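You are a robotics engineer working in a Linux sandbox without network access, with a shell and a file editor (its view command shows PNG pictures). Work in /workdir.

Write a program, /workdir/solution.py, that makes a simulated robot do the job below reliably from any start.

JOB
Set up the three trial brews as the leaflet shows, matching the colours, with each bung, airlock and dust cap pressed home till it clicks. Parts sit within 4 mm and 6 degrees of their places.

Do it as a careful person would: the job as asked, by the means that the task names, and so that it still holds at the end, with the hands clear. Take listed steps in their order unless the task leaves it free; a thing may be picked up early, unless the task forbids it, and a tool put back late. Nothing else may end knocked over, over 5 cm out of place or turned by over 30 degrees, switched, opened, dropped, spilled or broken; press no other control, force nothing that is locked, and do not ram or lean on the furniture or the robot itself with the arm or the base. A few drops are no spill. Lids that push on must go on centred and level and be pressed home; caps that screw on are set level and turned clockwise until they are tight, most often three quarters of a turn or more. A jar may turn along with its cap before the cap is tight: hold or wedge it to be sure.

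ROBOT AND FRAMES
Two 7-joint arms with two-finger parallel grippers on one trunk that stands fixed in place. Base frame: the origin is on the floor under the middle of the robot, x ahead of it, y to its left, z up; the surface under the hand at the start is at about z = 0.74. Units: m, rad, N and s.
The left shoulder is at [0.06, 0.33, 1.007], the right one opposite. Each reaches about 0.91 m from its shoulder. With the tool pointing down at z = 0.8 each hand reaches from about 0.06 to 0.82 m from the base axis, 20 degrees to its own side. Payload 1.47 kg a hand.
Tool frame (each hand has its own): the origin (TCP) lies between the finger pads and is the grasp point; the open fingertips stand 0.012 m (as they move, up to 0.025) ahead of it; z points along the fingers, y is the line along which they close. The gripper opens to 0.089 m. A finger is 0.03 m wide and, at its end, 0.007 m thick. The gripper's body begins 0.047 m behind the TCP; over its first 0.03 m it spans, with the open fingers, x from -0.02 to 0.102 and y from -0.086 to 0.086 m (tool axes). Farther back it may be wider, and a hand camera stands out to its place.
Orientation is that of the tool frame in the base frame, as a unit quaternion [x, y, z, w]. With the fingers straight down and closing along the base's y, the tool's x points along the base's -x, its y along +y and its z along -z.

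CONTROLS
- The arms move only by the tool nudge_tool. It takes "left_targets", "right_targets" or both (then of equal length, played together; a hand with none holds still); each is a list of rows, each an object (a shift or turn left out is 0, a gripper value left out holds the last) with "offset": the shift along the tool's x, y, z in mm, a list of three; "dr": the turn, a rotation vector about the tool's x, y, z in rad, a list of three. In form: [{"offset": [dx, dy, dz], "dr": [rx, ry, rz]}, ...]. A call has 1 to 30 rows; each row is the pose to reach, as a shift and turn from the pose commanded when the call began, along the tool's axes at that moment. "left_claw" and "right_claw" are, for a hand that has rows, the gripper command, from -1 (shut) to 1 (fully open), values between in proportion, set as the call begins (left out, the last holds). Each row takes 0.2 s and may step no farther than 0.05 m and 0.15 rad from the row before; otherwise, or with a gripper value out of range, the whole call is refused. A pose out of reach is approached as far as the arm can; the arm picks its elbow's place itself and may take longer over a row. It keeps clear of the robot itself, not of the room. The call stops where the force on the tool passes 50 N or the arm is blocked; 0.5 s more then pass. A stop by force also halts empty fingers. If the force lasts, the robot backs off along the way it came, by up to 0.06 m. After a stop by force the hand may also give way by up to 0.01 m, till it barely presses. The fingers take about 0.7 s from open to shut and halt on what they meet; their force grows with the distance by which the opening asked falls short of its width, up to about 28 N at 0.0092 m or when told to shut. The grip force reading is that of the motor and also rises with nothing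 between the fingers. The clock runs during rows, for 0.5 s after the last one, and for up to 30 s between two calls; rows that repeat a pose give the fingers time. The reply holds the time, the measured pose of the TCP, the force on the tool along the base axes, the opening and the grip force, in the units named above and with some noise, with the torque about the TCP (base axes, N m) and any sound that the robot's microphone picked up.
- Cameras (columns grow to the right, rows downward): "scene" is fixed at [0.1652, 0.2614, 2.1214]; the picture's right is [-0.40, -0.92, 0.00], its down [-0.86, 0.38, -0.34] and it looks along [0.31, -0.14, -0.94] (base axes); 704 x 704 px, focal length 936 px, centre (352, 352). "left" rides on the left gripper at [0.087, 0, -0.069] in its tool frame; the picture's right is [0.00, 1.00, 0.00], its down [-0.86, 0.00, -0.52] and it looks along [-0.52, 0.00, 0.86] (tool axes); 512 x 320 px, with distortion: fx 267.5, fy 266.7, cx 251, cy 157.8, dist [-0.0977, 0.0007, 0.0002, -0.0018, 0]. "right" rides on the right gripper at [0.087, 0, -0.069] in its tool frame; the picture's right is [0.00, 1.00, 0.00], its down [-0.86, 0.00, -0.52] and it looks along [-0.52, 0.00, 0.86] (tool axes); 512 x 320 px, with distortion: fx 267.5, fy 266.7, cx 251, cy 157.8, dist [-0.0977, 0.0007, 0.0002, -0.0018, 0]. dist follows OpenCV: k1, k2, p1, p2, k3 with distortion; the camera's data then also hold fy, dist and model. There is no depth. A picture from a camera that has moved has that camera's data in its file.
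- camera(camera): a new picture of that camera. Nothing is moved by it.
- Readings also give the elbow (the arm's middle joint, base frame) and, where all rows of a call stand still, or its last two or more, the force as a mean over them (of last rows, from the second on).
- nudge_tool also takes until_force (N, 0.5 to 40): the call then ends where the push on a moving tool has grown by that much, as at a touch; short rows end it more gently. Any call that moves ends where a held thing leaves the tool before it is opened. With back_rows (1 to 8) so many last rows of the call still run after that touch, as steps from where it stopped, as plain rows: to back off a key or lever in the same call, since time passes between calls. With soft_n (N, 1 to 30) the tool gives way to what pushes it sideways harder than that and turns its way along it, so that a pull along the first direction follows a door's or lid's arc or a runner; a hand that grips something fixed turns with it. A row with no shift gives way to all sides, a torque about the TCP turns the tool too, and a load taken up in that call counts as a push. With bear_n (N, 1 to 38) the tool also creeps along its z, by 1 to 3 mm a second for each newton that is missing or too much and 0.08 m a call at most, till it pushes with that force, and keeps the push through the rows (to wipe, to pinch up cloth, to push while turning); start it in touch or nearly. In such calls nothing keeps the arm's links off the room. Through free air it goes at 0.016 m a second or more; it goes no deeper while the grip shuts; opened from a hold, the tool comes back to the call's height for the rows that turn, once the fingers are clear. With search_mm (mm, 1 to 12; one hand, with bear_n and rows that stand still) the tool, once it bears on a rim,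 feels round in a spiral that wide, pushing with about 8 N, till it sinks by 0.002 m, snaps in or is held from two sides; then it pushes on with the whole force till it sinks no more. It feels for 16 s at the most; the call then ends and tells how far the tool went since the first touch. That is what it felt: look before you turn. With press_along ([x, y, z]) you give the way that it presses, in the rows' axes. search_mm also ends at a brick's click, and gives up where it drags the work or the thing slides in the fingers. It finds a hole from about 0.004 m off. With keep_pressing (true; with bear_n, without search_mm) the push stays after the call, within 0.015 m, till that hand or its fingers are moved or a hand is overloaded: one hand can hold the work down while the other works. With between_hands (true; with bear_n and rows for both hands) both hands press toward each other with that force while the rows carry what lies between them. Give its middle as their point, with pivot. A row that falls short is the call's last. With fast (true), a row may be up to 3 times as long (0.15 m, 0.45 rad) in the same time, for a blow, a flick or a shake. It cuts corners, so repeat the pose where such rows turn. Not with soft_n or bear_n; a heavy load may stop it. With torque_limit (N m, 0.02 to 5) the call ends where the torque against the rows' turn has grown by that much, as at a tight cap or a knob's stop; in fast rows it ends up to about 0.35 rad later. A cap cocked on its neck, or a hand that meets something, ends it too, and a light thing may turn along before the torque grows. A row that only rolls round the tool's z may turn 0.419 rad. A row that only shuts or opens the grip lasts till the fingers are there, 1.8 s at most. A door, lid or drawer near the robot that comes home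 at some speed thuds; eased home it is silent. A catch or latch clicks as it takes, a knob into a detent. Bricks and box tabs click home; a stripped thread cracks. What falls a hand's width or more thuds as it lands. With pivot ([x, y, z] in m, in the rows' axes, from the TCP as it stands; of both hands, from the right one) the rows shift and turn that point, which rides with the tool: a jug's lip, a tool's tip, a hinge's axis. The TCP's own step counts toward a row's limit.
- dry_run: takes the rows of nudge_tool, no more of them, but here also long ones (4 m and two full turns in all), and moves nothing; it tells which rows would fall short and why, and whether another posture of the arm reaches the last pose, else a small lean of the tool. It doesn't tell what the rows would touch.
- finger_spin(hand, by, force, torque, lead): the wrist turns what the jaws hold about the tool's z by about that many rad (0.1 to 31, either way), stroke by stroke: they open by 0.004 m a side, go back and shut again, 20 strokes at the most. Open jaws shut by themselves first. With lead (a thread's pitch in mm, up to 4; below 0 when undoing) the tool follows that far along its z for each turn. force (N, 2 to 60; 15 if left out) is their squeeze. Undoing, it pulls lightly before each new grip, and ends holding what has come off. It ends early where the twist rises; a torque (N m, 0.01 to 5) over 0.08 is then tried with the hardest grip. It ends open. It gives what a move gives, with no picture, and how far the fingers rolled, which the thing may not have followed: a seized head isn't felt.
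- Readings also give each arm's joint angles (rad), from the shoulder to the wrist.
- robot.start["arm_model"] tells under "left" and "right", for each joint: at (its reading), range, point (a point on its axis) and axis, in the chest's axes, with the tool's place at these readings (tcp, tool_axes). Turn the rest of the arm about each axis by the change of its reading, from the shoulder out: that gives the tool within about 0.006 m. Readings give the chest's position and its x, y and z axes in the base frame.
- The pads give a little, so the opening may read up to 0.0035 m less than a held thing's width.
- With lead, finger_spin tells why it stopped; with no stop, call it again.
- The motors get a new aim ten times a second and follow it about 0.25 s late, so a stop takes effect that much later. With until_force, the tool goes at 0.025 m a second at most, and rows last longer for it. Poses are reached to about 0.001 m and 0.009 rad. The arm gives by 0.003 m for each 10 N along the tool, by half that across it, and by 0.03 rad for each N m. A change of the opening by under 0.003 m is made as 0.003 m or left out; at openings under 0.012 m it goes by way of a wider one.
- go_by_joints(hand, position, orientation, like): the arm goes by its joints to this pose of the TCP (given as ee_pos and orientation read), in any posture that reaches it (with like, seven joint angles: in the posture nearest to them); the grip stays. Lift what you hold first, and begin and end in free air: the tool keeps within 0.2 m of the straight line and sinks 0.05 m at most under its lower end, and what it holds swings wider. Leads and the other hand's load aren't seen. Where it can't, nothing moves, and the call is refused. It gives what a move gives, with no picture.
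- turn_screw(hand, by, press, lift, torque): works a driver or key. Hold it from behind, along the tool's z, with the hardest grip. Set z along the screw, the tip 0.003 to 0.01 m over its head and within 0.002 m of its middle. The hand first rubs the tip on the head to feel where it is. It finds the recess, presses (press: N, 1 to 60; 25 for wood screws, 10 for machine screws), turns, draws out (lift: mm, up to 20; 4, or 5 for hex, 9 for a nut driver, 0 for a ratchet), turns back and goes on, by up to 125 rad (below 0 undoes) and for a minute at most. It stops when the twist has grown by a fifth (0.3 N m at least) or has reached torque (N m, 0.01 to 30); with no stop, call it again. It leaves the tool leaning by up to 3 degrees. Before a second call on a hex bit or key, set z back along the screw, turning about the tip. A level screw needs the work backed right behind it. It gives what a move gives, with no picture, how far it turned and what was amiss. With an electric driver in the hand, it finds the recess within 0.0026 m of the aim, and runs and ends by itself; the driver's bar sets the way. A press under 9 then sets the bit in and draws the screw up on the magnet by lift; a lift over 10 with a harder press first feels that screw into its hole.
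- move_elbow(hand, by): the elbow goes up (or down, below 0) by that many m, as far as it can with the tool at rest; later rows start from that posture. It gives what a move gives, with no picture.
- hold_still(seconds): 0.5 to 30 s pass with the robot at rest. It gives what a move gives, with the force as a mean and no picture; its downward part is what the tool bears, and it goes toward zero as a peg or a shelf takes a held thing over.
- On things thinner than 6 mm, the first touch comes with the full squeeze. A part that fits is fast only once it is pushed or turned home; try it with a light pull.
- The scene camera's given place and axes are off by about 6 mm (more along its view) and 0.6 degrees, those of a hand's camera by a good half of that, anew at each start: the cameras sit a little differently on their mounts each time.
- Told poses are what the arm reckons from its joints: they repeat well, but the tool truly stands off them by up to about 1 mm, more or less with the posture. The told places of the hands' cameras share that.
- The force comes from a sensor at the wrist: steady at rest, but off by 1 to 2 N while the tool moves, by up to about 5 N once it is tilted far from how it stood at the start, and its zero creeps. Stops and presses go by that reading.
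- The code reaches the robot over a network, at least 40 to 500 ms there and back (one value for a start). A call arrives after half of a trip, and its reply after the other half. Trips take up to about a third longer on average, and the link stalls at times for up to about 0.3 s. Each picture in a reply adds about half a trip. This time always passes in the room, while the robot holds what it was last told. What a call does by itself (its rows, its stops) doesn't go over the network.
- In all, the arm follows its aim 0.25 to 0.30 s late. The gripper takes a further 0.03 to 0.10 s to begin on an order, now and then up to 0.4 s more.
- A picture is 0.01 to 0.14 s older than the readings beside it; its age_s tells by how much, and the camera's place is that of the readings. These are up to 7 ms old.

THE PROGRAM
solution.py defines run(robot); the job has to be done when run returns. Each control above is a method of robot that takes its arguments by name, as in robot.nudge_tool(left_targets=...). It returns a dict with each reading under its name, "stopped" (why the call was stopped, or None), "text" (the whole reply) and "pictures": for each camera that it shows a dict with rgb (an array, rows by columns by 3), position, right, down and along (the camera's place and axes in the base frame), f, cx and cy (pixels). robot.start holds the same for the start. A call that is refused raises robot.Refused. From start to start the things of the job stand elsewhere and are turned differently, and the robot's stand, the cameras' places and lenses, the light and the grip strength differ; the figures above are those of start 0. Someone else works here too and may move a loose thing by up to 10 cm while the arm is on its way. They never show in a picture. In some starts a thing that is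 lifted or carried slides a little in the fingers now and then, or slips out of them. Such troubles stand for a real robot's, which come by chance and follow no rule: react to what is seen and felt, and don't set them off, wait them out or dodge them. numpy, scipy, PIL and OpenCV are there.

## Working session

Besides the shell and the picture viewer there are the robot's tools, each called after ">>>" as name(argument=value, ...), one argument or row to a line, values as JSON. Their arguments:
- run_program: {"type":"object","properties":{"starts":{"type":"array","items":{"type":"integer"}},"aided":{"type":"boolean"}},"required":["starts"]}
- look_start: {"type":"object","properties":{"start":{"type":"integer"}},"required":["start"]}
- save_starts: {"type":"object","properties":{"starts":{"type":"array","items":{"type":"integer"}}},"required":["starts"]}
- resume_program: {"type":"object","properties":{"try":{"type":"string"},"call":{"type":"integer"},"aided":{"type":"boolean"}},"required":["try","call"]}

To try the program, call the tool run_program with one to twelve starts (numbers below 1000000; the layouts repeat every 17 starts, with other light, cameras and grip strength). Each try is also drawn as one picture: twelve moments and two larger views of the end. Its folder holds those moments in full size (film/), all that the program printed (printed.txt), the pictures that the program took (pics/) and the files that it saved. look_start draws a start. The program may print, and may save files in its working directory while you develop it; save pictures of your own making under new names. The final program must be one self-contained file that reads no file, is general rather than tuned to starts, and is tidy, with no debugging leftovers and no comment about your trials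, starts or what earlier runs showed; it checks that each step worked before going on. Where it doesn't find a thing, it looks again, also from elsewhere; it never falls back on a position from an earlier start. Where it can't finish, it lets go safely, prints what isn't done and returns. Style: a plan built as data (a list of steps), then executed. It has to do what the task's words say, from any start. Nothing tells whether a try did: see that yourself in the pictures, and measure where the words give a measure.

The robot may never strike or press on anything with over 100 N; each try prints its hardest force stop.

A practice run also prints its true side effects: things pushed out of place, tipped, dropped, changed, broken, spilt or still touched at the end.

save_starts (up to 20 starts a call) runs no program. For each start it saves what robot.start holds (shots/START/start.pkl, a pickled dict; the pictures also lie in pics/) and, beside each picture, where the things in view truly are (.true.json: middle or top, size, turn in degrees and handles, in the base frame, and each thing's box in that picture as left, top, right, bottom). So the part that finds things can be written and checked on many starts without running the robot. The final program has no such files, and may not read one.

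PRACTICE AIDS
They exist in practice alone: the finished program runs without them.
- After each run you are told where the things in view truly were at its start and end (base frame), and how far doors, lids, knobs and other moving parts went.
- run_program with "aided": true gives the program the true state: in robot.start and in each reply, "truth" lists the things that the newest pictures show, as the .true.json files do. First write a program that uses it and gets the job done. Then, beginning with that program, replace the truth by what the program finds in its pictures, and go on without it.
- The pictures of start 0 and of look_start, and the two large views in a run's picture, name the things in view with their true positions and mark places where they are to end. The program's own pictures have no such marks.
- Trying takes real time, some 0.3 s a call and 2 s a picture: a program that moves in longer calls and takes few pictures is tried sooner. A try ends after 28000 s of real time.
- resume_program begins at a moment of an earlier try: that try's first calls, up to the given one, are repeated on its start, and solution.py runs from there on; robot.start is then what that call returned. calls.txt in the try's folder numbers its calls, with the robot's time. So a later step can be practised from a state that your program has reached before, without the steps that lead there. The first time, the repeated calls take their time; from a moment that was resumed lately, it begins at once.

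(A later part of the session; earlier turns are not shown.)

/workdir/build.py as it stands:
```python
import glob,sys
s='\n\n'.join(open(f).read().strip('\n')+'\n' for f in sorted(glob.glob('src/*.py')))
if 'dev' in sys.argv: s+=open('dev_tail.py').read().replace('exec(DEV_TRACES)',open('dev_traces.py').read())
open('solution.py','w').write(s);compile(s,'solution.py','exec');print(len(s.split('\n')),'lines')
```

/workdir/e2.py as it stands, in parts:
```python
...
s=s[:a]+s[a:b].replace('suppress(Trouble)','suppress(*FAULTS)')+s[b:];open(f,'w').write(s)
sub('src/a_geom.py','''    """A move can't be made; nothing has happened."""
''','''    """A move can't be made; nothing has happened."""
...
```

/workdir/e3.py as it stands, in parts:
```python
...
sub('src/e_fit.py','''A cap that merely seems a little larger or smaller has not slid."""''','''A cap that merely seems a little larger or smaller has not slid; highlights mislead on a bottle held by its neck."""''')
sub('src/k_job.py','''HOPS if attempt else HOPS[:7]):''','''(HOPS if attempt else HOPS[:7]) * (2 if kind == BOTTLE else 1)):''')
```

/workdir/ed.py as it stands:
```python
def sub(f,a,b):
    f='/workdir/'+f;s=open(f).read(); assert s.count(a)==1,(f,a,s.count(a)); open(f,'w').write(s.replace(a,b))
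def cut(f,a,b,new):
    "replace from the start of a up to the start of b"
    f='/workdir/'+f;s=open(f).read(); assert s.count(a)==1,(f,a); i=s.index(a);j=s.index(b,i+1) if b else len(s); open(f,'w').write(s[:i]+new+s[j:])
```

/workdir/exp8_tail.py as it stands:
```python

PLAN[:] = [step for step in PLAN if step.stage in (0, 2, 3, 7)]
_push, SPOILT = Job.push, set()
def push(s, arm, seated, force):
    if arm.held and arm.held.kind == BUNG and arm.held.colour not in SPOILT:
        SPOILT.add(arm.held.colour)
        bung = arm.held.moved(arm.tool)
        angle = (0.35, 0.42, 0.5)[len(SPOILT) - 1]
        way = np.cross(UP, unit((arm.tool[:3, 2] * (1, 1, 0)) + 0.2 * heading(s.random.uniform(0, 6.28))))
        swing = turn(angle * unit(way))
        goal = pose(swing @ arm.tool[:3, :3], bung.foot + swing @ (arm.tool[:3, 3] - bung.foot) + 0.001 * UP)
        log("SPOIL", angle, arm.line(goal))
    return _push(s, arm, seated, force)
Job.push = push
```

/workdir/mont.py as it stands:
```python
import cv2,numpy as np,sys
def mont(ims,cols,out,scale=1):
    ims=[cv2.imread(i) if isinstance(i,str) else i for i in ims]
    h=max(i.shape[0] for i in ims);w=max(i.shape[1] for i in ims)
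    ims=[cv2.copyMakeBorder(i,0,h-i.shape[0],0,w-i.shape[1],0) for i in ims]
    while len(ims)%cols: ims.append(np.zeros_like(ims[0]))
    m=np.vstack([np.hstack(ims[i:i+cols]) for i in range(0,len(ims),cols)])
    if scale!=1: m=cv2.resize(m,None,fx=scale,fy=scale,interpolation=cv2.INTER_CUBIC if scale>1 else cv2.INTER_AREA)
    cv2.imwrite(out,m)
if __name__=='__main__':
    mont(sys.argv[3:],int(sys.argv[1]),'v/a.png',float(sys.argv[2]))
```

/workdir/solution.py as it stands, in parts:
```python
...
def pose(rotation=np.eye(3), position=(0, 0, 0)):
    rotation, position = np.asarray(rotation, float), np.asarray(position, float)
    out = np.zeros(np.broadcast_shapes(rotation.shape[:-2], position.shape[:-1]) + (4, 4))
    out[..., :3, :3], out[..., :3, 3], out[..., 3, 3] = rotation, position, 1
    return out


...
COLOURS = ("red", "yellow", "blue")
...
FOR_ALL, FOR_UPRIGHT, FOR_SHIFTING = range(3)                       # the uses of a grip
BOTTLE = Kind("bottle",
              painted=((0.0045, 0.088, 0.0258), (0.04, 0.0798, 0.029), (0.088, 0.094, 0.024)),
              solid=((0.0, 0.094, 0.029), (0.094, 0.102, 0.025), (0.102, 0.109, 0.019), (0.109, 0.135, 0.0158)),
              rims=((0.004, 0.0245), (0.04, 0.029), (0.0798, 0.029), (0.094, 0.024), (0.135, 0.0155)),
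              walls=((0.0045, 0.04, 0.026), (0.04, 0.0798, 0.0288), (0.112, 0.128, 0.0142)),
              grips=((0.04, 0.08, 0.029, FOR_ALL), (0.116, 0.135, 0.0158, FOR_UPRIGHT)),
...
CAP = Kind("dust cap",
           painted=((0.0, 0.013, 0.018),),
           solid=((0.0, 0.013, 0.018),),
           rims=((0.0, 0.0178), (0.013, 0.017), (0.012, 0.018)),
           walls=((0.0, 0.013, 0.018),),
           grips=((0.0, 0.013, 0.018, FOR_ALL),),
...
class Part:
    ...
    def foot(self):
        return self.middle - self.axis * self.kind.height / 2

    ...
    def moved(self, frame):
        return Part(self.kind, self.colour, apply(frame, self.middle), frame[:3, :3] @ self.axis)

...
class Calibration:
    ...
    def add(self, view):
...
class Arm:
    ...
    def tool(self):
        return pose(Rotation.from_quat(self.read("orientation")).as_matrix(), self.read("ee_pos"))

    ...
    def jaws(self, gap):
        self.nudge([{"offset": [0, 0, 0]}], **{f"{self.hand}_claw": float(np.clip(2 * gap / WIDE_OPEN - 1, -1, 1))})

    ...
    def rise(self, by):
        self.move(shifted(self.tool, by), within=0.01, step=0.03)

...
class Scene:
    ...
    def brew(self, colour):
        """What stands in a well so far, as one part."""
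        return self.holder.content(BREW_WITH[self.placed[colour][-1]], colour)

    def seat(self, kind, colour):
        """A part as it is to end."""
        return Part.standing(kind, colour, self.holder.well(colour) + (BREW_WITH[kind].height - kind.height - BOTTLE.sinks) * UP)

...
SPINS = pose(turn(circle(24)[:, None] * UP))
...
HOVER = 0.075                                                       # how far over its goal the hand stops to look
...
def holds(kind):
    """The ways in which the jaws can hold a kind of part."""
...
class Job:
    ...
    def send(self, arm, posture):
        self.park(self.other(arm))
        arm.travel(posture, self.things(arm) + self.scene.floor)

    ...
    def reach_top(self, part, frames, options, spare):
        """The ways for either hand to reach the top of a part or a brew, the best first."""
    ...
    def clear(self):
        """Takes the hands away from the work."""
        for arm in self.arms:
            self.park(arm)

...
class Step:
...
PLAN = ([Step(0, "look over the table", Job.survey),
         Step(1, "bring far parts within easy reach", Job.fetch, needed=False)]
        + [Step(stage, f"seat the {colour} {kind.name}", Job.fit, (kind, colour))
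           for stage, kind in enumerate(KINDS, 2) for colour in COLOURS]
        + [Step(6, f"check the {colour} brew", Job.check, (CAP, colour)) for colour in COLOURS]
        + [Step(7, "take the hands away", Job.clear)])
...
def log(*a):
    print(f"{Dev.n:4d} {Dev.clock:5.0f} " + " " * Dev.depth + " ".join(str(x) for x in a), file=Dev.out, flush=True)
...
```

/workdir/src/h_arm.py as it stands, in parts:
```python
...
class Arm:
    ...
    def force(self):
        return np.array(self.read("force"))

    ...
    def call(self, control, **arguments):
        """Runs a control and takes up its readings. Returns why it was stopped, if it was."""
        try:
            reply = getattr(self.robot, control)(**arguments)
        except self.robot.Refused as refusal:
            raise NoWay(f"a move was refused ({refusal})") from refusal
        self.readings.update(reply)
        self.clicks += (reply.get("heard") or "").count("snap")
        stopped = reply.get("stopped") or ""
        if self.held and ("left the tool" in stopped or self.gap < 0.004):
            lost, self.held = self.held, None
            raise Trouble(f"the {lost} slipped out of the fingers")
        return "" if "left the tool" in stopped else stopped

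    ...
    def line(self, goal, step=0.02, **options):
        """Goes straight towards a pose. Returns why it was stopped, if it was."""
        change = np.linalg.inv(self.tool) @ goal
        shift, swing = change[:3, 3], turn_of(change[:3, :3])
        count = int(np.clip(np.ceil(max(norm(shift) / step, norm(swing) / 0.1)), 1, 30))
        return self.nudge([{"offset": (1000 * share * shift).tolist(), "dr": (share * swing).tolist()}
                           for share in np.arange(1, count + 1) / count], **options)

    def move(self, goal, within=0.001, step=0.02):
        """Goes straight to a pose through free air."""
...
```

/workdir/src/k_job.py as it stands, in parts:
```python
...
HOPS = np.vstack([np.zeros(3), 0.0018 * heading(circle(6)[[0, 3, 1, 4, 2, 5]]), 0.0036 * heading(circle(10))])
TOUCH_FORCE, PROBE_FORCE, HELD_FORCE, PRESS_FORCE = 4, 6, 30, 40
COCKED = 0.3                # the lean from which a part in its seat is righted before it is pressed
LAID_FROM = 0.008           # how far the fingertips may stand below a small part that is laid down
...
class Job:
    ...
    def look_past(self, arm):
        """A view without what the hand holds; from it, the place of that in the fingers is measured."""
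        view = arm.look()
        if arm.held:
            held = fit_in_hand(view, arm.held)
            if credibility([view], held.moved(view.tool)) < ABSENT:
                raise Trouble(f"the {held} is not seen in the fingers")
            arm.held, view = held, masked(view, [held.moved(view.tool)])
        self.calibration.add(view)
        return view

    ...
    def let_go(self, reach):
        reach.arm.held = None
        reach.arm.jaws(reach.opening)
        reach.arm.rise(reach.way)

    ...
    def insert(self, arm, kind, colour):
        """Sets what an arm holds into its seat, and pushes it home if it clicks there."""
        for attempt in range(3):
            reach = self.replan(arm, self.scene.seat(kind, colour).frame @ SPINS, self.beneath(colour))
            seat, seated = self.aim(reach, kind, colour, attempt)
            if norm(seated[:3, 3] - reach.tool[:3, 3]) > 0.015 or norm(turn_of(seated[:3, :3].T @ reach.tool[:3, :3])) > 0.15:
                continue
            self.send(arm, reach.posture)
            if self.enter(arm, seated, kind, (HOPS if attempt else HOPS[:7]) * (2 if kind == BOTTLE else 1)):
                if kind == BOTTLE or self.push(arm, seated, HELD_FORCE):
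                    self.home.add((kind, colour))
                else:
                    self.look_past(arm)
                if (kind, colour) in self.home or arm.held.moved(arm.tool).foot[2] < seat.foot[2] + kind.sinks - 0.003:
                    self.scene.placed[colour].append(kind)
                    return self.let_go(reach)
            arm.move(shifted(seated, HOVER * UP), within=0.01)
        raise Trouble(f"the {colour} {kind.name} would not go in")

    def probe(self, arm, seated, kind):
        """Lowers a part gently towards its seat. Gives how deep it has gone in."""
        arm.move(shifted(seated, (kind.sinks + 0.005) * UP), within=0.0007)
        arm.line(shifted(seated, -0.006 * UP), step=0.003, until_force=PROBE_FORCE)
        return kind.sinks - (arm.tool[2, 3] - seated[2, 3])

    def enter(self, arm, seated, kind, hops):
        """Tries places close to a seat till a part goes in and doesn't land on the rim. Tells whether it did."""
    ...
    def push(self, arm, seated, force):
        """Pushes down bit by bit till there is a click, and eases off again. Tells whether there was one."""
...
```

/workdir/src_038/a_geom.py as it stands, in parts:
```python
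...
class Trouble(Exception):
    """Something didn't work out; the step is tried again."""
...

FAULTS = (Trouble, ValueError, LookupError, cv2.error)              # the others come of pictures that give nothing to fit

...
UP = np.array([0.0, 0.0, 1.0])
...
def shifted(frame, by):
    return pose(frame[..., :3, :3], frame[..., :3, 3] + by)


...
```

```bash
cd /workdir && for s in 15 12; do echo == $s; grep "SPOIL\|examine\|straighten\|push\|TROUBLE" runs/049_start$s/log.txt | cut -c1-150; done
```

```text
== 15
 260   322  SPOIL 0.35 
 267   328  = push off [5.5, 5.0, -0.1] F [-0.5, -0.8, 3.9] clicked True
 324   396  SPOIL 0.42 
 333   403  = push off [-7.6, -14.4, -6.7] F [1.2, -0.3, 5.9] clicked False
 350   422  = examine yellow bung at [0.585, 0.038, 0.896] lean 21.8 az -117 | ERR [-0.7, 0.1, -1.9] tilt 22
 350   422  straighten yellow bung at [0.585, 0.038, 0.896] lean 21.8 az -117 | ERR [-0.7, 0.1, -1.9] tilt 22
 363   439   = push off [0.3, -1.1, -1.7] F [1.6, 0.3, 3.1] clicked True
 411   496  SPOIL 0.5 
 418   502  = push off [10.5, 11.8, 5.9] F [2.1, -1.8, 5.9] clicked False
 445   532  = examine blue bung at [0.5, 0.055, 0.896] lean 23.0 az 49 | ERR [-1.8, -0.9, -1.0] tilt 25
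 445   532  straighten blue bung at [0.5, 0.055, 0.896] lean 23.0 az 49 | ERR [-1.8, -0.9, -1.0] tilt 25
 464   556   = push off [2.1, -0.1, -3.2] F [0.8, 1.7, 8.8] clicked False
 466   558  TROUBLE in press : the blue bung has not clicked
 480   574  = examine blue bung at [0.498, 0.052, 0.892] lean 0.6 az -14 | ERR [-1.3, 0.1, -1.3] tilt 0
 495   591  = push off [0.7, 0.2, -0.7] F [1.2, -0.2, 3.9] clicked True
== 12
 305   372  SPOIL 0.35 
 315   380  = push off [-6.2, 10.6, 0.0] F [2.1, 0.4, 5.2] clicked False
 342   411  = examine red bung at [0.517, 0.037, 0.897] lean 22.4 az 115 | ERR [0.0, 0.1, -1.0] tilt 24
 342   411  straighten red bung at [0.517, 0.037, 0.897] lean 22.4 az 115 | ERR [0.0, 0.1, -1.0] tilt 24
 365   440   = push off [0.0, 1.1, -0.8] F [1.4, 0.4, 6.7] clicked True
 406   487  SPOIL 0.42 
 414   493  = push off [14.5, 10.2, 1.8] F [0.0, 0.4, 6.8] clicked False
 433   514  = examine yellow bung at [0.437, 0.006, 0.898] lean 22.2 az 34 | ERR [1.5, -1.0, 0.8] tilt 24
 433   514  straighten yellow bung at [0.437, 0.006, 0.898] lean 22.2 az 34 | ERR [1.5, -1.0, 0.8] tilt 24
 452   540   = push off [-0.2, -0.2, 1.8] F [-0.8, -0.9, 2.6] clicked True
 497   594  SPOIL 0.5 
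 504   600  = push off [6.4, 19.8, 0.0] F [0.5, -0.4, 6.9] clicked False
 523   619  = examine blue bung at [0.348, -0.019, 0.898] lean 22.3 az 81 | ERR [0.7, 1.1, 1.2] tilt 24
 523   619  straighten blue bung at [0.348, -0.019, 0.898] lean 22.3 az 81 | ERR [0.7, 1.1, 1.2] tilt 24
 539   640   = push off [-0.3, -1.5, 1.5] F [0.2, -2.3, 2.4] clicked True
```

```bash
cd /workdir; awk '$1>=258 && $1<=353' runs/049_start9/calls.log | cut -c1-175; cat pv.py
```

```text
258 327.1 go_by_joints right   {} -> [0.7217, -0.0967, 0.9876] F[0.6, -0.1, 0.2] M[-0.02, 0.12, -0.01] gap 0.0256  
259 328.9 go_by_joints right   {} -> [0.7225, -0.0303, 0.9916] F[0.7, -0.2, 0.4] M[0.0, 0.14, 0.01] gap 0.0256  
260 330.9 nudge_tool right 3 [-30.2, -2.6, 48.1] {} -> [0.7212, -0.0258, 0.9346] F[0.7, 0.1, 0.3] M[-0.02, 0.14, -0.02] gap 0.0308  
261 331.7 nudge_tool right 1 [0.1, 2.0, -0.1] {} -> [0.7212, -0.0274, 0.9345] F[0.6, -0.1, 0.5] M[0.01, 0.14, 0.0] gap 0.0308  
262 333.8 nudge_tool right 9 [-12.9, 0.7, 21.1] {'until_force': 6} -> [0.7223, -0.0282, 0.9252] F[0.8, -0.1, 0.5] M[-0.02, 0.1, 0.02] gap 0.0308 stopped in row 8 (right hand):
263 335.2 nudge_tool right 4 [13.3, -3.9, 5.7] {} -> [0.7352, -0.0239, 0.9278] F[0.2, -0.7, 2.0] M[-0.05, 0.06, 0.0] gap 0.0308  
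264 336.0 nudge_tool right 1 [-0.8, -0.4, 3.9] {} -> [0.7354, -0.0239, 0.9275] F[-0.8, -1.1, 4.5] M[-0.06, 0.09, 0.0] gap 0.0308  
265 336.8 nudge_tool right 1 [-1.3, -0.2, 3.8] {} -> [0.7353, -0.0241, 0.9271] F[-1.4, -1.2, 8.9] M[-0.08, 0.1, -0.01] gap 0.0308  
266 337.6 nudge_tool right 1 [-1.4, -0.3, 3.8] {} -> [0.7349, -0.0244, 0.9263] F[-0.8, -1.6, 11.3] M[-0.12, 0.09, -0.01] gap 0.0308  
267 338.4 nudge_tool right 1 [-1.0, -0.4, 3.9] {} -> [0.7356, -0.024, 0.9261] F[-1.6, -1.7, 15.4] M[-0.08, 0.06, 0.0] gap 0.0308  
268 339.2 nudge_tool right 1 [-1.6, -0.1, 3.7] {} -> [0.7352, -0.0244, 0.9259] F[-1.2, -1.6, 18.2] M[-0.1, 0.08, -0.01] gap 0.0308  
269 340.0 nudge_tool right 1 [-1.3, -0.4, 3.8] {} -> [0.7353, -0.0242, 0.9256] F[-1.2, -2.7, 21.5] M[-0.09, 0.0, 0.01] gap 0.0308  
270 340.8 nudge_tool right 1 [-1.3, 0.1, 3.8] {} -> [0.7354, -0.0247, 0.9244] F[-0.2, -2.1, 23.9] M[-0.09, 0.0, -0.02] gap 0.0308  
271 341.7 nudge_tool right 1 [-1.1, -0.4, 3.8] {} -> [0.7356, -0.0246, 0.9209] F[-0.2, -2.4, 24.6] M[-0.12, -0.01, -0.05] gap 0.0308  
272 342.6 nudge_tool right 1 [-1.2, -0.3, 3.8] {} -> [0.7354, -0.0249, 0.9165] F[0.5, -2.3, 24.3] M[-0.09, 0.0, -0.01] gap 0.0308  
273 343.4 nudge_tool right 1 [-0.9, -0.5, 3.9] {} -> [0.7358, -0.0251, 0.9163] F[-0.6, -3.1, 28.4] M[-0.17, 0.04, 0.01] gap 0.0308  
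274 344.2 nudge_tool right 1 [-1.4, -0.4, 3.8] {} -> [0.7355, -0.0248, 0.9147] F[0.0, -2.6, 29.4] M[-0.09, 0.01, -0.12] gap 0.0308  
275 345.2 nudge_tool right 1 [-1.1, -0.3, 3.8] {} -> [0.7355, -0.0251, 0.9125] F[0.4, -2.7, 32.0] M[-0.25, 0.07, 0.06] gap 0.0308  
276 346.5 nudge_tool right 1 [-1.0, -0.5, 3.9] {} -> [0.7357, -0.0251, 0.9126] F[-0.2, -0.3, 2.7] M[-0.07, 0.08, -0.03] gap 0.0308 stopped in row 1 (right hand): the arm was b
277 347.4 nudge_tool right 1 [-0.0, 0.0, 0.0] {} -> [0.7358, -0.0249, 0.9127] F[-0.8, -0.8, 3.3] M[-0.1, 0.18, -0.02] gap 0.0308  
280 350.9 nudge_tool right 4 [2.3, 10.0, -78.8] {} -> [0.7216, -0.0273, 0.9889] F[0.7, 0.2, 0.5] M[-0.04, 0.14, -0.03] gap 0.0308  
281 352.7 go_by_joints right   {} -> [0.6745, 0.0683, 0.9486] F[0.7, 0.2, 0.3] M[-0.04, 0.13, -0.02] gap 0.0308  
284 356.1 go_by_joints right   {} -> [0.6665, 0.038, 1.0023] F[0.6, 0.4, 0.4] M[-0.07, 0.11, -0.02] gap 0.0308  
285 357.3 go_by_joints right   {} -> [0.6561, -0.0099, 0.9783] F[0.8, 0.2, 0.0] M[-0.06, 0.14, 0.01] gap 0.0308  
286 358.5 go_by_joints right   {} -> [0.6435, -0.0513, 0.9669] F[1.4, 0.5, -0.3] M[-0.07, 0.19, 0.05] gap 0.0308  
289 361.3 go_by_joints right   {} -> [0.627, -0.0274, 0.9878] F[0.6, 0.5, -0.2] M[-0.1, 0.07, -0.02] gap 0.0308  
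290 362.6 go_by_joints right   {} -> [0.6252, -0.0007, 1.0447] F[0.4, -0.4, 0.2] M[0.06, 0.07, -0.01] gap 0.0308  
291 363.7 go_by_joints right   {} -> [0.6282, 0.0031, 0.9765] F[0.6, -0.8, 0.7] M[0.14, 0.14, 0.0] gap 0.0308  
292 364.8 go_by_joints right   {} -> [0.6236, 0.0196, 0.9194] F[0.2, -1.5, 1.2] M[0.2, 0.15, 0.11] gap 0.0308  
293 366.0 go_by_joints right   {} -> [0.6096, 0.0488, 0.8649] F[0.5, -1.9, 1.1] M[0.17, 0.19, 0.19] gap 0.0308  
296 369.0 go_by_joints right   {} -> [0.6382, 0.0313, 0.9135] F[0.2, -1.4, 1.1] M[0.14, 0.15, 0.11] gap 0.0308  
297 370.2 go_by_joints right   {} -> [0.6685, 0.0156, 0.9833] F[0.4, -1.0, 1.0] M[0.12, 0.16, 0.05] gap 0.0308  
298 371.5 go_by_joints right   {} -> [0.6961, -0.0068, 1.0771] F[0.3, 0.1, 0.4] M[-0.02, 0.1, -0.03] gap 0.0308  
299 372.6 go_by_joints right   {} -> [0.7251, -0.0258, 0.9764] F[0.7, 0.5, 0.7] M[-0.08, 0.15, -0.06] gap 0.0308  
300 373.8 nudge_tool right 3 [-36.0, 0.1, 43.7] {} -> [0.7239, -0.027, 0.9195] F[0.5, 0.2, 0.8] M[-0.04, 0.13, -0.03] gap 0.0308  
301 374.6 nudge_tool right 1 [0.4, -1.3, -0.0] {} -> [0.7249, -0.0249, 0.9191] F[0.5, -0.2, 0.8] M[0.0, 0.16, 0.0] gap 0.0308  
302 375.4 nudge_tool right 1 [-0.2, 0.8, -1.0] {} -> [0.7241, -0.0261, 0.9202] F[0.4, 0.1, 0.4] M[-0.03, 0.11, -0.02] gap 0.0308  
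303 376.9 nudge_tool right 9 [-15.9, -0.5, 19.8] {'until_force': 6} -> [0.7243, -0.0261, 0.9172] F[0.3, -0.3, 1.2] M[-0.06, 0.17, -0.04] gap 0.0308 stopped in row 4 (right han
304 377.6 nudge_tool right 1 [3.1, 0.0, -3.9] {} -> [0.7239, -0.0262, 0.9223] F[0.8, 0.2, 0.4] M[-0.05, 0.14, -0.04] gap 0.0308  
305 378.4 nudge_tool right 1 [0.0, -0.5, 3.3] {} -> [0.726, -0.0251, 0.9193] F[0.7, 0.2, 0.5] M[-0.04, 0.15, -0.03] gap 0.0308  
306 379.2 nudge_tool right 1 [0.3, 0.6, -0.4] {} -> [0.7258, -0.0255, 0.9205] F[0.8, 0.2, 0.6] M[-0.05, 0.17, -0.03] gap 0.0308  
307 380.1 nudge_tool right 1 [-0.3, 0.2, 0.7] {} -> [0.7266, -0.0263, 0.9191] F[0.7, 0.0, 0.6] M[-0.02, 0.15, -0.02] gap 0.0308  
308 381.6 nudge_tool right 9 [-15.8, -0.7, 18.5] {'until_force': 6} -> [0.7265, -0.0261, 0.9173] F[0.4, -0.1, 1.4] M[-0.07, 0.14, -0.04] gap 0.0308 stopped in row 4 (right han
309 382.5 nudge_tool right 1 [3.2, 0.0, -3.9] {} -> [0.7258, -0.0258, 0.9227] F[0.9, 0.3, 0.7] M[-0.06, 0.17, -0.04] gap 0.0308  
310 383.3 nudge_tool right 1 [-4.5, -0.1, 0.1] {} -> [0.7223, -0.0262, 0.9192] F[0.5, 0.0, 0.6] M[-0.02, 0.13, -0.01] gap 0.0308  
311 384.1 nudge_tool right 1 [0.4, -0.5, -0.4] {} -> [0.7231, -0.0255, 0.9203] F[0.7, 0.1, 0.7] M[-0.03, 0.15, -0.02] gap 0.0308  
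312 384.9 nudge_tool right 1 [-0.9, 0.2, -0.0] {} -> [0.7221, -0.0256, 0.92] F[1.0, 0.1, 0.8] M[-0.03, 0.2, -0.02] gap 0.0308  
313 386.4 nudge_tool right 9 [-15.8, -0.0, 19.7] {'until_force': 6} -> [0.7223, -0.0258, 0.9171] F[0.2, -0.5, 1.3] M[-0.06, 0.2, -0.04] gap 0.0308 stopped in row 4 (right hand
314 387.1 nudge_tool right 1 [3.2, 0.0, -3.9] {} -> [0.7223, -0.0259, 0.9221] F[0.6, 0.1, 0.4] M[-0.04, 0.12, -0.02] gap 0.0308  
315 387.9 nudge_tool right 1 [0.7, -1.8, 3.6] {} -> [0.725, -0.024, 0.9205] F[0.9, 0.1, 0.5] M[-0.01, 0.17, -0.01] gap 0.0308  
316 388.8 nudge_tool right 1 [-0.4, 0.1, 0.6] {} -> [0.7249, -0.0243, 0.9187] F[0.7, 0.1, 0.7] M[-0.03, 0.18, -0.03] gap 0.0308  
317 389.6 nudge_tool right 1 [0.8, -0.2, -0.7] {} -> [0.725, -0.0241, 0.9201] F[0.7, 0.1, 0.7] M[-0.04, 0.16, -0.02] gap 0.0308  
318 391.0 nudge_tool right 9 [-15.8, 0.0, 19.8] {'until_force': 6} -> [0.7256, -0.0235, 0.9177] F[1.0, 0.0, 1.3] M[-0.04, 0.13, -0.02] gap 0.0308 stopped in row 4 (right hand)
319 391.8 nudge_tool right 1 [3.2, -0.0, -3.9] {} -> [0.7253, -0.0236, 0.9229] F[0.8, 0.2, 0.6] M[-0.03, 0.16, -0.03] gap 0.0308  
320 392.7 nudge_tool right 1 [-3.6, 3.7, 1.2] {} -> [0.7226, -0.0279, 0.9193] F[0.5, -0.8, 0.3] M[0.04, 0.12, 0.04] gap 0.0308  
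321 393.5 nudge_tool right 1 [0.8, -0.7, 0.1] {} -> [0.7231, -0.0268, 0.9193] F[0.6, 0.0, 0.9] M[-0.01, 0.17, -0.01] gap 0.0308  
322 395.2 nudge_tool right 9 [-15.4, 0.5, 19.1] {'until_force': 6} -> [0.7241, -0.028, 0.915] F[0.5, -0.8, 1.3] M[-0.05, 0.17, -0.03] gap 0.0308 stopped in row 5 (right hand):
323 396.1 nudge_tool right 1 [-2.5, -0.0, 3.1] {} -> [0.724, -0.0278, 0.9149] F[0.2, -1.7, 5.8] M[-0.1, 0.16, -0.04] gap 0.0308  
324 396.9 nudge_tool right 1 [-2.5, 0.4, 3.1] {} -> [0.7242, -0.0277, 0.9148] F[-0.9, -2.5, 8.9] M[-0.16, 0.12, -0.05] gap 0.0308  
325 397.7 nudge_tool right 1 [-2.9, 0.7, 2.8] {} -> [0.7244, -0.0277, 0.9147] F[-1.7, -2.7, 12.5] M[-0.16, 0.12, -0.05] gap 0.0308  
326 398.5 nudge_tool right 1 [-3.2, 0.7, 2.5] {} -> [0.7243, -0.0281, 0.9146] F[-2.7, -2.6, 16.6] M[-0.25, 0.16, -0.16] gap 0.0308  
327 399.3 nudge_tool right 1 [-3.4, 0.5, 2.4] {} -> [0.7237, -0.0284, 0.914] F[-2.0, -3.2, 18.8] M[-0.16, 0.11, -0.07] gap 0.0308  
328 400.1 nudge_tool right 1 [-2.9, 0.5, 2.8] {} -> [0.7236, -0.0282, 0.9138] F[-2.4, -3.3, 22.5] M[-0.24, 0.07, -0.05] gap 0.0308  
329 400.9 nudge_tool right 1 [-3.0, 0.6, 2.7] {} -> [0.7238, -0.0283, 0.9137] F[-2.9, -3.6, 26.2] M[-0.23, 0.04, -0.04] gap 0.0308  
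330 401.6 nudge_tool right 1 [-3.2, 0.7, 2.5] {} -> [0.7237, -0.0285, 0.9134] F[-3.8, -3.7, 30.2] M[-0.23, 0.08, -0.05] gap 0.0308  
331 402.4 nudge_tool right 1 [-3.4, 0.6, 2.4] {} -> [0.7238, -0.0285, 0.9132] F[-0.1, -2.2, 33.2] M[-0.23, -0.04, -0.05] gap 0.0308  
332 403.4 nudge_tool right 2 [22.0, -3.6, -19.5] {} -> [0.7247, -0.0275, 0.9135] F[1.0, -1.5, 6.7] M[0.05, 0.12, 0.0] gap 0.0308  
335 406.4 nudge_tool right 4 [37.7, -1.3, -49.6] {} -> [0.7231, -0.0259, 0.9704] F[0.9, 0.1, -3.1] M[-0.02, 0.22, 0.0] gap 0.0308  
336 407.7 go_by_joints right   {} -> [0.6857, 0.0045, 0.9405] F[0.8, 0.1, -3.3] M[-0.03, 0.22, -0.01] gap 0.0308  
339 410.8 go_by_joints right   {} -> [0.7055, -0.0547, 0.9733] F[0.7, 0.0, -3.4] M[-0.03, 0.19, -0.01] gap 0.0308  
340 412.4 go_by_joints right   {} -> [0.7162, -0.0863, 0.964] F[0.8, 0.1, -3.1] M[-0.04, 0.22, -0.01] gap 0.0308  
341 413.5 go_by_joints right   {} -> [0.7235, -0.1022, 0.9377] F[1.1, -0.6, -2.7] M[-0.09, 0.2, -0.01] gap 0.0308 stopped (right hand): the force on the tool passed its limit 
342 414.7 go_by_joints right   {} -> [0.7163, -0.0785, 1.0093] F[1.0, -0.5, -4.1] M[-0.06, 0.22, 0.01] gap 0.0308  
343 415.8 go_by_joints right   {} -> [0.6944, -0.0491, 1.0821] F[0.9, 0.4, -3.6] M[-0.1, 0.16, -0.03] gap 0.0308  
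344 416.9 go_by_joints right   {} -> [0.6561, -0.0152, 1.1551] F[1.3, 0.4, -3.6] M[-0.13, 0.21, 0.02] gap 0.0308  
345 418.2 go_by_joints right   {} -> [0.6371, 0.0454, 1.0896] F[1.1, 1.1, -3.9] M[-0.17, 0.14, 0.0] gap 0.0308  
346 419.4 go_by_joints right   {} -> [0.6058, 0.1031, 1.0245] F[1.3, 1.0, -4.0] M[-0.17, 0.13, 0.02] gap 0.0308  
347 420.6 go_by_joints right   {} -> [0.563, 0.1585, 0.9615] F[1.3, 1.1, -4.1] M[-0.13, 0.14, 0.09] gap 0.0308  
348 421.9 go_by_joints right   {} -> [0.5116, 0.2067, 0.9036] F[1.4, 1.2, -4.4] M[-0.12, 0.15, 0.13] gap 0.0308  
349 423.2 go_by_joints right   {} -> [0.4535, 0.2492, 0.85] F[1.7, 1.5, -2.8] M[-0.07, 0.16, 0.21] gap 0.0308  
350 424.3 nudge_tool right 5 [-58.2, -0.9, 71.6] {'until_force': 4} -> [0.4539, 0.2481, 0.8498] F[1.3, 1.0, -3.5] M[-0.05, 0.2, 0.13] gap 0.0308 stopped in row 1 (right hand):
351 425.4 nudge_tool right 1 [0, 0, 0] {'right_claw': 0.16404494382022472} -> [0.4532, 0.2485, 0.8495] F[1.5, 0.9, -0.2] M[-0.11, 0.18, 0.15] gap 0.0511  
352 426.6 nudge_tool right 3 [46.6, -0.2, -58.7] {} -> [0.4536, 0.2476, 0.9251] F[1.3, 1.2, -0.4] M[-0.13, 0.17, 0.15] gap 0.0511  thud, thud, thud, thud
353 429.7 go_by_joints right   {} -> [0.5093, 0.1516, 0.875] F[1.4, 1.7, -0.4] M[-0.14, 0.17, 0.24] gap 0.0511  
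# python3 pv.py run n0 n1 cols scale : montage of the pictures taken in my calls n0..n1
import sys,glob,pickle,cv2
from mont import mont
d='runs/'+sys.argv[1];n0,n1=int(sys.argv[2]),int(sys.argv[3])
files=sorted(glob.glob(d+'/pics/*.png'),key=lambda f:int(f.split('/')[-1].split('_')[0]))[3:]
f=open(d+'/rec.pkl','rb');pickle.load(f);n=0;ims=[]
while True:
    try: nm,k,r=pickle.load(f)
    except Exception: break
    if isinstance(r,str): continue
    n+=1
    for h in r['pictures']:
        fn=files.pop(0)
        if n0<=n<=n1:
            im=cv2.imread(fn);cv2.putText(im,str(n),(5,20),0,0.6,(255,255,255),2);ims.append(im);print(n,fn)
mont(ims,int(sys.argv[4]),'v/a.png',float(sys.argv[5]))
```

```bash
cd /workdir && python3 - <<'EOF'
from ed import sub, cut
sub('src/a_geom.py','''FAULTS = (''','''class Slip(Trouble):
    """A part is no longer in the fingers as it should be."""


FAULTS = (''')
sub('src/h_arm.py','raise Trouble(f"the {lost} slipped out of the fingers")','raise Slip(f"the {lost} slipped out of the fingers")')
f='src/k_job.py'
sub(f,'raise Trouble(f"the {held} is not seen in the fingers")','raise Slip(f"the {held} is not seen in the fingers")')
cut(f,'''            if self.enter(arm, seated, kind, (HOPS if''','''    def probe(self''','''            try:
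                stays = self.set_in(arm, seat, seated, (HOPS if attempt else HOPS[:7]) * (2 if kind == BOTTLE else 1))
            except Slip as slip:
                print(f"At its seat, {slip}")
                stays = True
            if stays:
                self.scene.placed[colour].append(kind)
                return self.let_go(reach)
        raise Trouble(f"the {colour} {kind.name} would not go in")

    def set_in(self, arm, seat, seated, hops):
        """Lowers a part into its seat and pushes. Tells whether it is to stay there.

        One that doesn't go in is lifted off again, unless the weight shows that its bottle comes along."""
        kind, unloaded = seat.kind, arm.force
        if self.enter(arm, seated, kind, hops):
            if kind == BOTTLE or self.push(arm, seated, HELD_FORCE):
                self.home.add((kind, seat.colour))
                return True
            self.look_past(arm)
            if arm.held.moved(arm.tool).foot[2] < seat.foot[2] + kind.sinks - 0.003:
                return True
        lowest = arm.tool
        arm.move(shifted(lowest, 0.015 * UP), within=0.003)
        if arm.force[2] < unloaded[2] - BOTTLE_WEIGHT / 2:
            arm.line(lowest, step=0.004, until_force=PROBE_FORCE)
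            return True
        arm.move(shifted(seated, HOVER * UP), within=0.01)
        return False

''')
sub(f,'''COCKED = 0.3 ''','''BOTTLE_WEIGHT = 3.9
COCKED = 0.3 ''')
EOF
python3 build.py dev && cat exp8_tail.py >> solution.py; echo 'trace(Job, "set_in", None, lambda s, r, arm, *a: f"stays {r} F {arm.force}")' >> dev_traces.py; python3 build.py dev && cat exp8_tail.py >> solution.py
```

```text
2392 lines
2393 lines
```

>>> run_program(
  starts=[5,9],
  aided=true,
)

```text
start 5: the program ran to its end; ended at 584 s after 509 calls; force stops 0; side effects: none; picture: runs/050_start5/film.png
truly, at the start (base frame, m): bottle holder middle [0.617, -0.102, 0.76], turned 103.0 degrees; trial bottle middle [0.599, 0.279, 0.817], turned 8.0 degrees; trial bottle middle [0.578, 0.115, 0.817], turned -165.0 degrees; trial bottle middle [0.473, 0.238, 0.817], turned 174.0 degrees; bored bung middle [0.473, -0.487, 0.764], turned -119.0 degrees; airlock middle [0.723, -0.335, 0.755], turned -3.0 degrees; dust cap middle [0.571, -0.395, 0.756], turned -91.0 degrees; bored bung middle [0.468, -0.313, 0.764], turned 36.0 degrees; airlock middle [0.651, -0.397, 0.788], turned -91.0 degrees; dust cap middle [0.538, -0.483, 0.756], turned -134.0 degrees; bored bung middle [0.514, -0.378, 0.764], turned 149.0 degrees; airlock middle [0.646, -0.538, 0.755], turned -84.0 degrees; dust cap middle [0.575, -0.291, 0.756], turned 97.0 degrees; bottle board middle [0.545, 0.191, 0.745], turned -97.0 degrees; airlock board middle [0.576, -0.395, 0.756], turned -91.0 degrees
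truly, at the end (base frame, m): bottle holder middle [0.617, -0.101, 0.76], turned 103.0 degrees; trial bottle middle [0.638, -0.189, 0.821], turned 4.0 degrees; trial bottle middle [0.617, -0.101, 0.821], turned 149.0 degrees; trial bottle middle [0.598, -0.013, 0.821], turned 176.0 degrees; bored bung middle [0.637, -0.189, 0.89], turned -36.0 degrees; airlock middle [0.723, -0.335, 0.755], turned -3.0 degrees; dust cap middle [0.571, -0.395, 0.756], turned -91.0 degrees; bored bung middle [0.616, -0.101, 0.89], turned 80.0 degrees; airlock middle [0.651, -0.397, 0.788], turned -91.0 degrees; dust cap middle [0.538, -0.483, 0.756], turned -134.0 degrees; bored bung middle [0.598, -0.013, 0.889], turned -177.0 degrees; airlock middle [0.646, -0.538, 0.755], turned -84.0 degrees; dust cap middle [0.575, -0.291, 0.756], turned 97.0 degrees

start 9: the program ran to its end; ended at 635 s after 543 calls; force stops 0; side effects: none; picture: runs/050_start9/film.png
truly, at the start (base frame, m): bottle holder middle [0.65, -0.061, 0.76], turned -159.0 degrees; trial bottle middle [0.72, 0.212, 0.817], turned 35.0 degrees; trial bottle middle [0.582, 0.129, 0.817], turned 17.0 degrees; trial bottle middle [0.628, 0.291, 0.817], turned 166.0 degrees; bored bung middle [0.613, -0.347, 0.764], turned 51.0 degrees; airlock middle [0.819, -0.268, 0.755], turned 1.0 degrees; dust cap middle [0.672, -0.36, 0.756], turned -90.0 degrees; bored bung middle [0.574, -0.274, 0.764], turned -157.0 degrees; airlock middle [0.609, -0.45, 0.765], turned -4.0 degrees; dust cap middle [0.673, -0.449, 0.756], turned -110.0 degrees; bored bung middle [0.557, -0.409, 0.754], turned 91.0 degrees; airlock middle [0.816, -0.429, 0.755], turned -1.0 degrees; dust cap middle [0.654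, -0.258, 0.756], turned -76.0 degrees; bottle board middle [0.681, 0.196, 0.745], turned -107.0 degrees; airlock board middle [0.677, -0.36, 0.756], turned -90.0 degrees
truly, at the end (base frame, m): bottle holder middle [0.65, -0.06, 0.76], turned -159.0 degrees; trial bottle middle [0.735, -0.028, 0.821], turned 20.0 degrees; trial bottle middle [0.651, -0.06, 0.821], turned 15.0 degrees; trial bottle middle [0.567, -0.091, 0.821], turned 120.0 degrees; bored bung middle [0.735, -0.028, 0.889], turned 128.0 degrees; airlock middle [0.819, -0.268, 0.755], turned 1.0 degrees; dust cap middle [0.672, -0.36, 0.756], turned -90.0 degrees; bored bung middle [0.651, -0.06, 0.889], turned -115.0 degrees; airlock middle [0.605, -0.449, 0.764], turned 169.0 degrees; dust cap middle [0.673, -0.449, 0.756], turned -110.0 degrees; bored bung middle [0.567, -0.091, 0.89], turned 128.0 degrees; airlock middle [0.816, -0.429, 0.755], turned -1.0 degrees; dust cap middle [0.654, -0.258, 0.756], turned -76.0 degrees
Setback in trying to seat the red bung: the red bung has not clicked
```

```bash
cd /workdir && for s in 5 9; do echo == $s; grep "SPOIL\|examine\|set_in\|push\|TROUBLE" runs/050_start$s/log.txt | cut -c1-130 | tail -22; done
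cat > exp9_tail.py <<'EOF'

# forced: red parts are pushed home but reported as not in (the bottle must come along); yellow parts 'slip' after a light push; brews are knocked
_push, _look = Job.push, Job.look_past
FAKE = []
def push(s, arm, seated, force):
    if arm.held and arm.held.colour == "red":
        _push(s, arm, seated, force); FAKE.append(1); return False
    if arm.held and arm.held.colour == "yellow":
        _push(s, arm, seated, 5); arm.held = None; raise Slip("fake slip")
    return _push(s, arm, seated, force)
def look_past(s, arm):
    if FAKE:
        FAKE.clear(); arm.held = arm.held.moved(pose(position=arm.tool[:3, :3].T @ (0.03 * UP))); return
    return _look(s, arm)
Job.push, Job.look_past = push, look_past
def knock(job):
    for colour, az in zip(COLOURS, (0, 1, 2)):
        with contextlib.suppress(Trouble):
            seat = job.scene.seat(CAP, colour)
            reach = job.reach_top(job.scene.brew(colour), seat.frame @ SPINS, [h for h in holds(CAP) if h.use == FOR_ALL and h.family[1] == 0], 0.02)[0]
            arm = reach.arm; arm.jaws(reach.opening); job.send(arm, reach.posture); arm.move(reach.tool)
            arm.line(shifted(reach.tool, reach.tool[:3, 1] * (0.03 + 0.006 * az)), step=0.004, until_force=6)
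            arm.rise(reach.way)
            log("KNOCKED", colour)
PLAN.append(Step(5.5, "knock", knock))
PLAN.sort(key=lambda s: s.stage)
EOF
python3 build.py dev && cat exp9_tail.py >> solution.py
```

```text
== 5
 134   165  = set_in stays True F [ 0.9 -0.8 -1.4]
 179   218  = set_in stays True F [-0.1 -0.2 -2. ]
 219   266  = set_in stays True F [-0.2 -0.5 -2.5]
 269   322  SPOIL 0.35 
 279   330  = push off [2.0, 15.8, -7.0] F [1.1, -0.6, 5.7] clicked False
 281   331  = set_in stays True F [ 1.3 -0.4  5.8]
 299   350  = examine red bung at [0.639, -0.187, 0.897] lean 9.7 az 55 | ERR [0.4, 0.0, 1.6] tilt 12
 315   368  = push off [-1.0, -2.3, 2.9] F [0.9, -0.9, 2.6] clicked True
 357   414  SPOIL 0.42 
 366   422  = push off [-2.7, 13.2, 0.6] F [0.5, -2.9, 9.0] clicked False
 368   423  = set_in stays True F [ 0.5 -2.7  8.9]
 385   440  = examine yellow bung at [0.618, -0.097, 0.899] lean 23.8 az 108 | ERR [1.8, -0.2, 2.1] tilt 23
 408   470   = push off [-1.9, 0.1, -3.9] F [2.0, -0.7, 12.5] clicked True
 457   525  SPOIL 0.5 
 469   534  = push off [-14.9, -7.9, -2.0] F [0.4, 1.5, 8.3] clicked False
 471   536  = set_in stays True F [0.2 1.4 8.5]
 489   557  = examine blue bung at [0.596, -0.014, 0.899] lean 24.0 az -162 | ERR [1.8, 0.6, 1.6] tilt 24
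 502   573   = push off [-1.1, 0.4, 0.8] F [0.0, -0.6, 6.5] clicked True
== 9
 128   164  = set_in stays True F [ 0.5 -0.4 -1.9]
 170   213  = set_in stays True F [ 0.5 -0.2 -1.7]
 214   264  = set_in stays True F [ 0.3  0.3 -1.9]
 265   325  SPOIL 0.35 
 278   336  = push off [13.4, 2.1, -3.9] F [3.6, -1.2, 19.0] clicked False
 280   337  = set_in stays True F [ 3.3 -1.2 19. ]
 299   357  = examine red bung at [0.735, -0.025, 0.896] lean 19.2 az 18 | ERR [-2.6, 1.6, -0.9] tilt 19
 326   392   = push off [1.6, -0.4, -2.3] F [0.9, -0.3, 8.8] clicked False
 328   395  TROUBLE in press : the red bung has not clicked
 348   419  = examine red bung at [0.734, -0.027, 0.891] lean 1.5 az -135 | ERR [-0.8, 0.6, -1.8] tilt 1
 365   438  = push off [0.5, 0.8, -0.9] F [0.8, 0.7, 5.9] clicked True
 405   483  SPOIL 0.42 
 416   492  = push off [4.9, 7.4, -4.9] F [1.5, -0.2, 6.9] clicked False
 418   493  = set_in stays True F [ 1.5 -0.2  6.8]
 437   512  = examine yellow bung at [0.649, -0.058, 0.893] lean 6.1 az 45 | ERR [-1.5, 1.1, -0.7] tilt 7
 454   532  = push off [-1.3, -1.5, 0.0] F [-0.2, 0.5, 4.7] clicked True
 494   580  SPOIL 0.5 
 503   587  = push off [-4.2, -15.7, 1.4] F [3.0, 2.8, 8.4] clicked False
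 505   588  = set_in stays True F [2.6 2.5 8.8]
 521   605  = examine blue bung at [0.564, -0.095, 0.897] lean 26.0 az -108 | ERR [-1.1, 1.4, 0.2] tilt 26
 538   627   = push off [1.0, -0.1, -0.9] F [0.4, 0.2, 6.6] clicked True
2393 lines
```

>>> run_program(
  starts=[4,7],
  aided=true,
)

```text
start 4: the program ran to its end; ended at 1284 s after 1052 calls; force stops 0; side effects: none; picture: runs/051_start4/film.png
truly, at the start (base frame, m): bottle holder middle [0.521, 0.057, 0.76], turned -7.0 degrees; trial bottle middle [0.593, 0.579, 0.769], turned 1.0 degrees; trial bottle middle [0.554, 0.303, 0.817], turned 102.0 degrees; trial bottle middle [0.616, 0.404, 0.817], turned -19.0 degrees; bored bung middle [0.458, -0.219, 0.764], turned -122.0 degrees; airlock middle [0.679, -0.173, 0.788], turned -118.0 degrees; dust cap middle [0.585, -0.216, 0.756], turned 19.0 degrees; bored bung middle [0.546, -0.103, 0.764], turned -118.0 degrees; airlock middle [0.646, -0.237, 0.788], turned -118.0 degrees; dust cap middle [0.548, -0.281, 0.756], turned -21.0 degrees; bored bung middle [0.47, -0.144, 0.754], turned -165.0 degrees; airlock middle [0.707, -0.335, 0.755], turned 144.0 degrees; dust cap middle [0.641, -0.103, 0.754], turned -102.0 degrees; airlock board middle [0.579, -0.202, 0.756], turned -118.0 degrees; bottle board middle [0.565, 0.39, 0.745], turned -90.0 degrees; gingham napkin middle [0.576, -0.518, 0.761], its own corners [[0.541, -0.467, 0.74], [0.487, -0.539, 0.74], [0.686, -0.616, 0.74], [0.647, -0.449, 0.74]], 32% lying open
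truly, at the end (base frame, m): bottle holder middle [0.521, 0.057, 0.76], turned -6.0 degrees; trial bottle middle [0.431, 0.067, 0.821], turned -5.0 degrees; trial bottle middle [0.52, 0.058, 0.821], turned 57.0 degrees; trial bottle middle [0.611, 0.047, 0.821], turned -77.0 degrees; bored bung middle [0.431, 0.067, 0.889], turned -76.0 degrees; airlock middle [0.431, 0.067, 0.919], turned -86.0 degrees; dust cap middle [0.431, 0.067, 0.954], turned 65.0 degrees; bored bung middle [0.52, 0.058, 0.889], turned -93.0 degrees; airlock middle [0.52, 0.058, 0.919], turned -72.0 degrees; dust cap middle [0.52, 0.058, 0.954], turned 9.0 degrees; bored bung middle [0.61, 0.047, 0.89], turned 80.0 degrees; airlock middle [0.61, 0.045, 0.92], turned 150.0 degrees; dust cap middle [0.608, 0.042, 0.955], turned -104.0 degrees
At its seat, fake slip
At its seat, fake slip
At its seat, fake slip

start 7: the program ran to its end; ended at 2054 s after 1248 calls; force stops 0; side effects: none; picture: runs/051_start7/film.png
truly, at the start (base frame, m): bottle holder middle [0.542, 0.01, 0.76], turned -61.0 degrees; trial bottle middle [0.614, 0.326, 0.817], turned 99.0 degrees; trial bottle middle [0.485, 0.231, 0.817], turned -33.0 degrees; trial bottle middle [0.444, 0.511, 0.769], turned 15.0 degrees; bored bung middle [0.488, -0.366, 0.764], turned -80.0 degrees; airlock middle [0.741, -0.198, 0.755], turned -177.0 degrees; dust cap middle [0.566, -0.28, 0.756], turned 144.0 degrees; bored bung middle [0.464, -0.224, 0.764], turned -80.0 degrees; airlock middle [0.72, -0.307, 0.754], turned -171.0 degrees; dust cap middle [0.589, -0.376, 0.756], turned 97.0 degrees; bored bung middle [0.504, -0.298, 0.764], turned -163.0 degrees; airlock middle [0.692, -0.427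, 0.754], turned 102.0 degrees; dust cap middle [0.511, -0.199, 0.756], turned -154.0 degrees; airlock board middle [0.55, -0.283, 0.756], turned -80.0 degrees; bottle board middle [0.52, 0.328, 0.745], turned -73.0 degrees
truly, at the end (base frame, m): bottle holder middle [0.543, 0.01, 0.76], turned -61.0 degrees; trial bottle middle [0.5, 0.09, 0.821], turned 56.0 degrees; trial bottle middle [0.543, 0.01, 0.821], turned -36.0 degrees; trial bottle middle [0.586, -0.069, 0.821], turned -34.0 degrees; bored bung middle [0.5, 0.09, 0.889], turned -38.0 degrees; airlock middle [0.5, 0.09, 0.919], turned -146.0 degrees; dust cap middle [0.5, 0.09, 0.954], turned -178.0 degrees; bored bung middle [0.543, 0.009, 0.89], turned -34.0 degrees; airlock middle [0.544, 0.007, 0.92], turned 48.0 degrees; dust cap middle [0.545, 0.004, 0.955], turned 130.0 degrees; bored bung middle [0.586, -0.069, 0.889], turned -142.0 degrees; airlock middle [0.587, -0.07, 0.919], turned 141.0 degrees; dust cap middle [0.587, -0.071, 0.954], turned -122.0 degrees
Setback in trying to seat the yellow bung: the yellow bung is no longer where it was
At its seat, fake slip
At its seat, fake slip
At its seat, fake slip
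```

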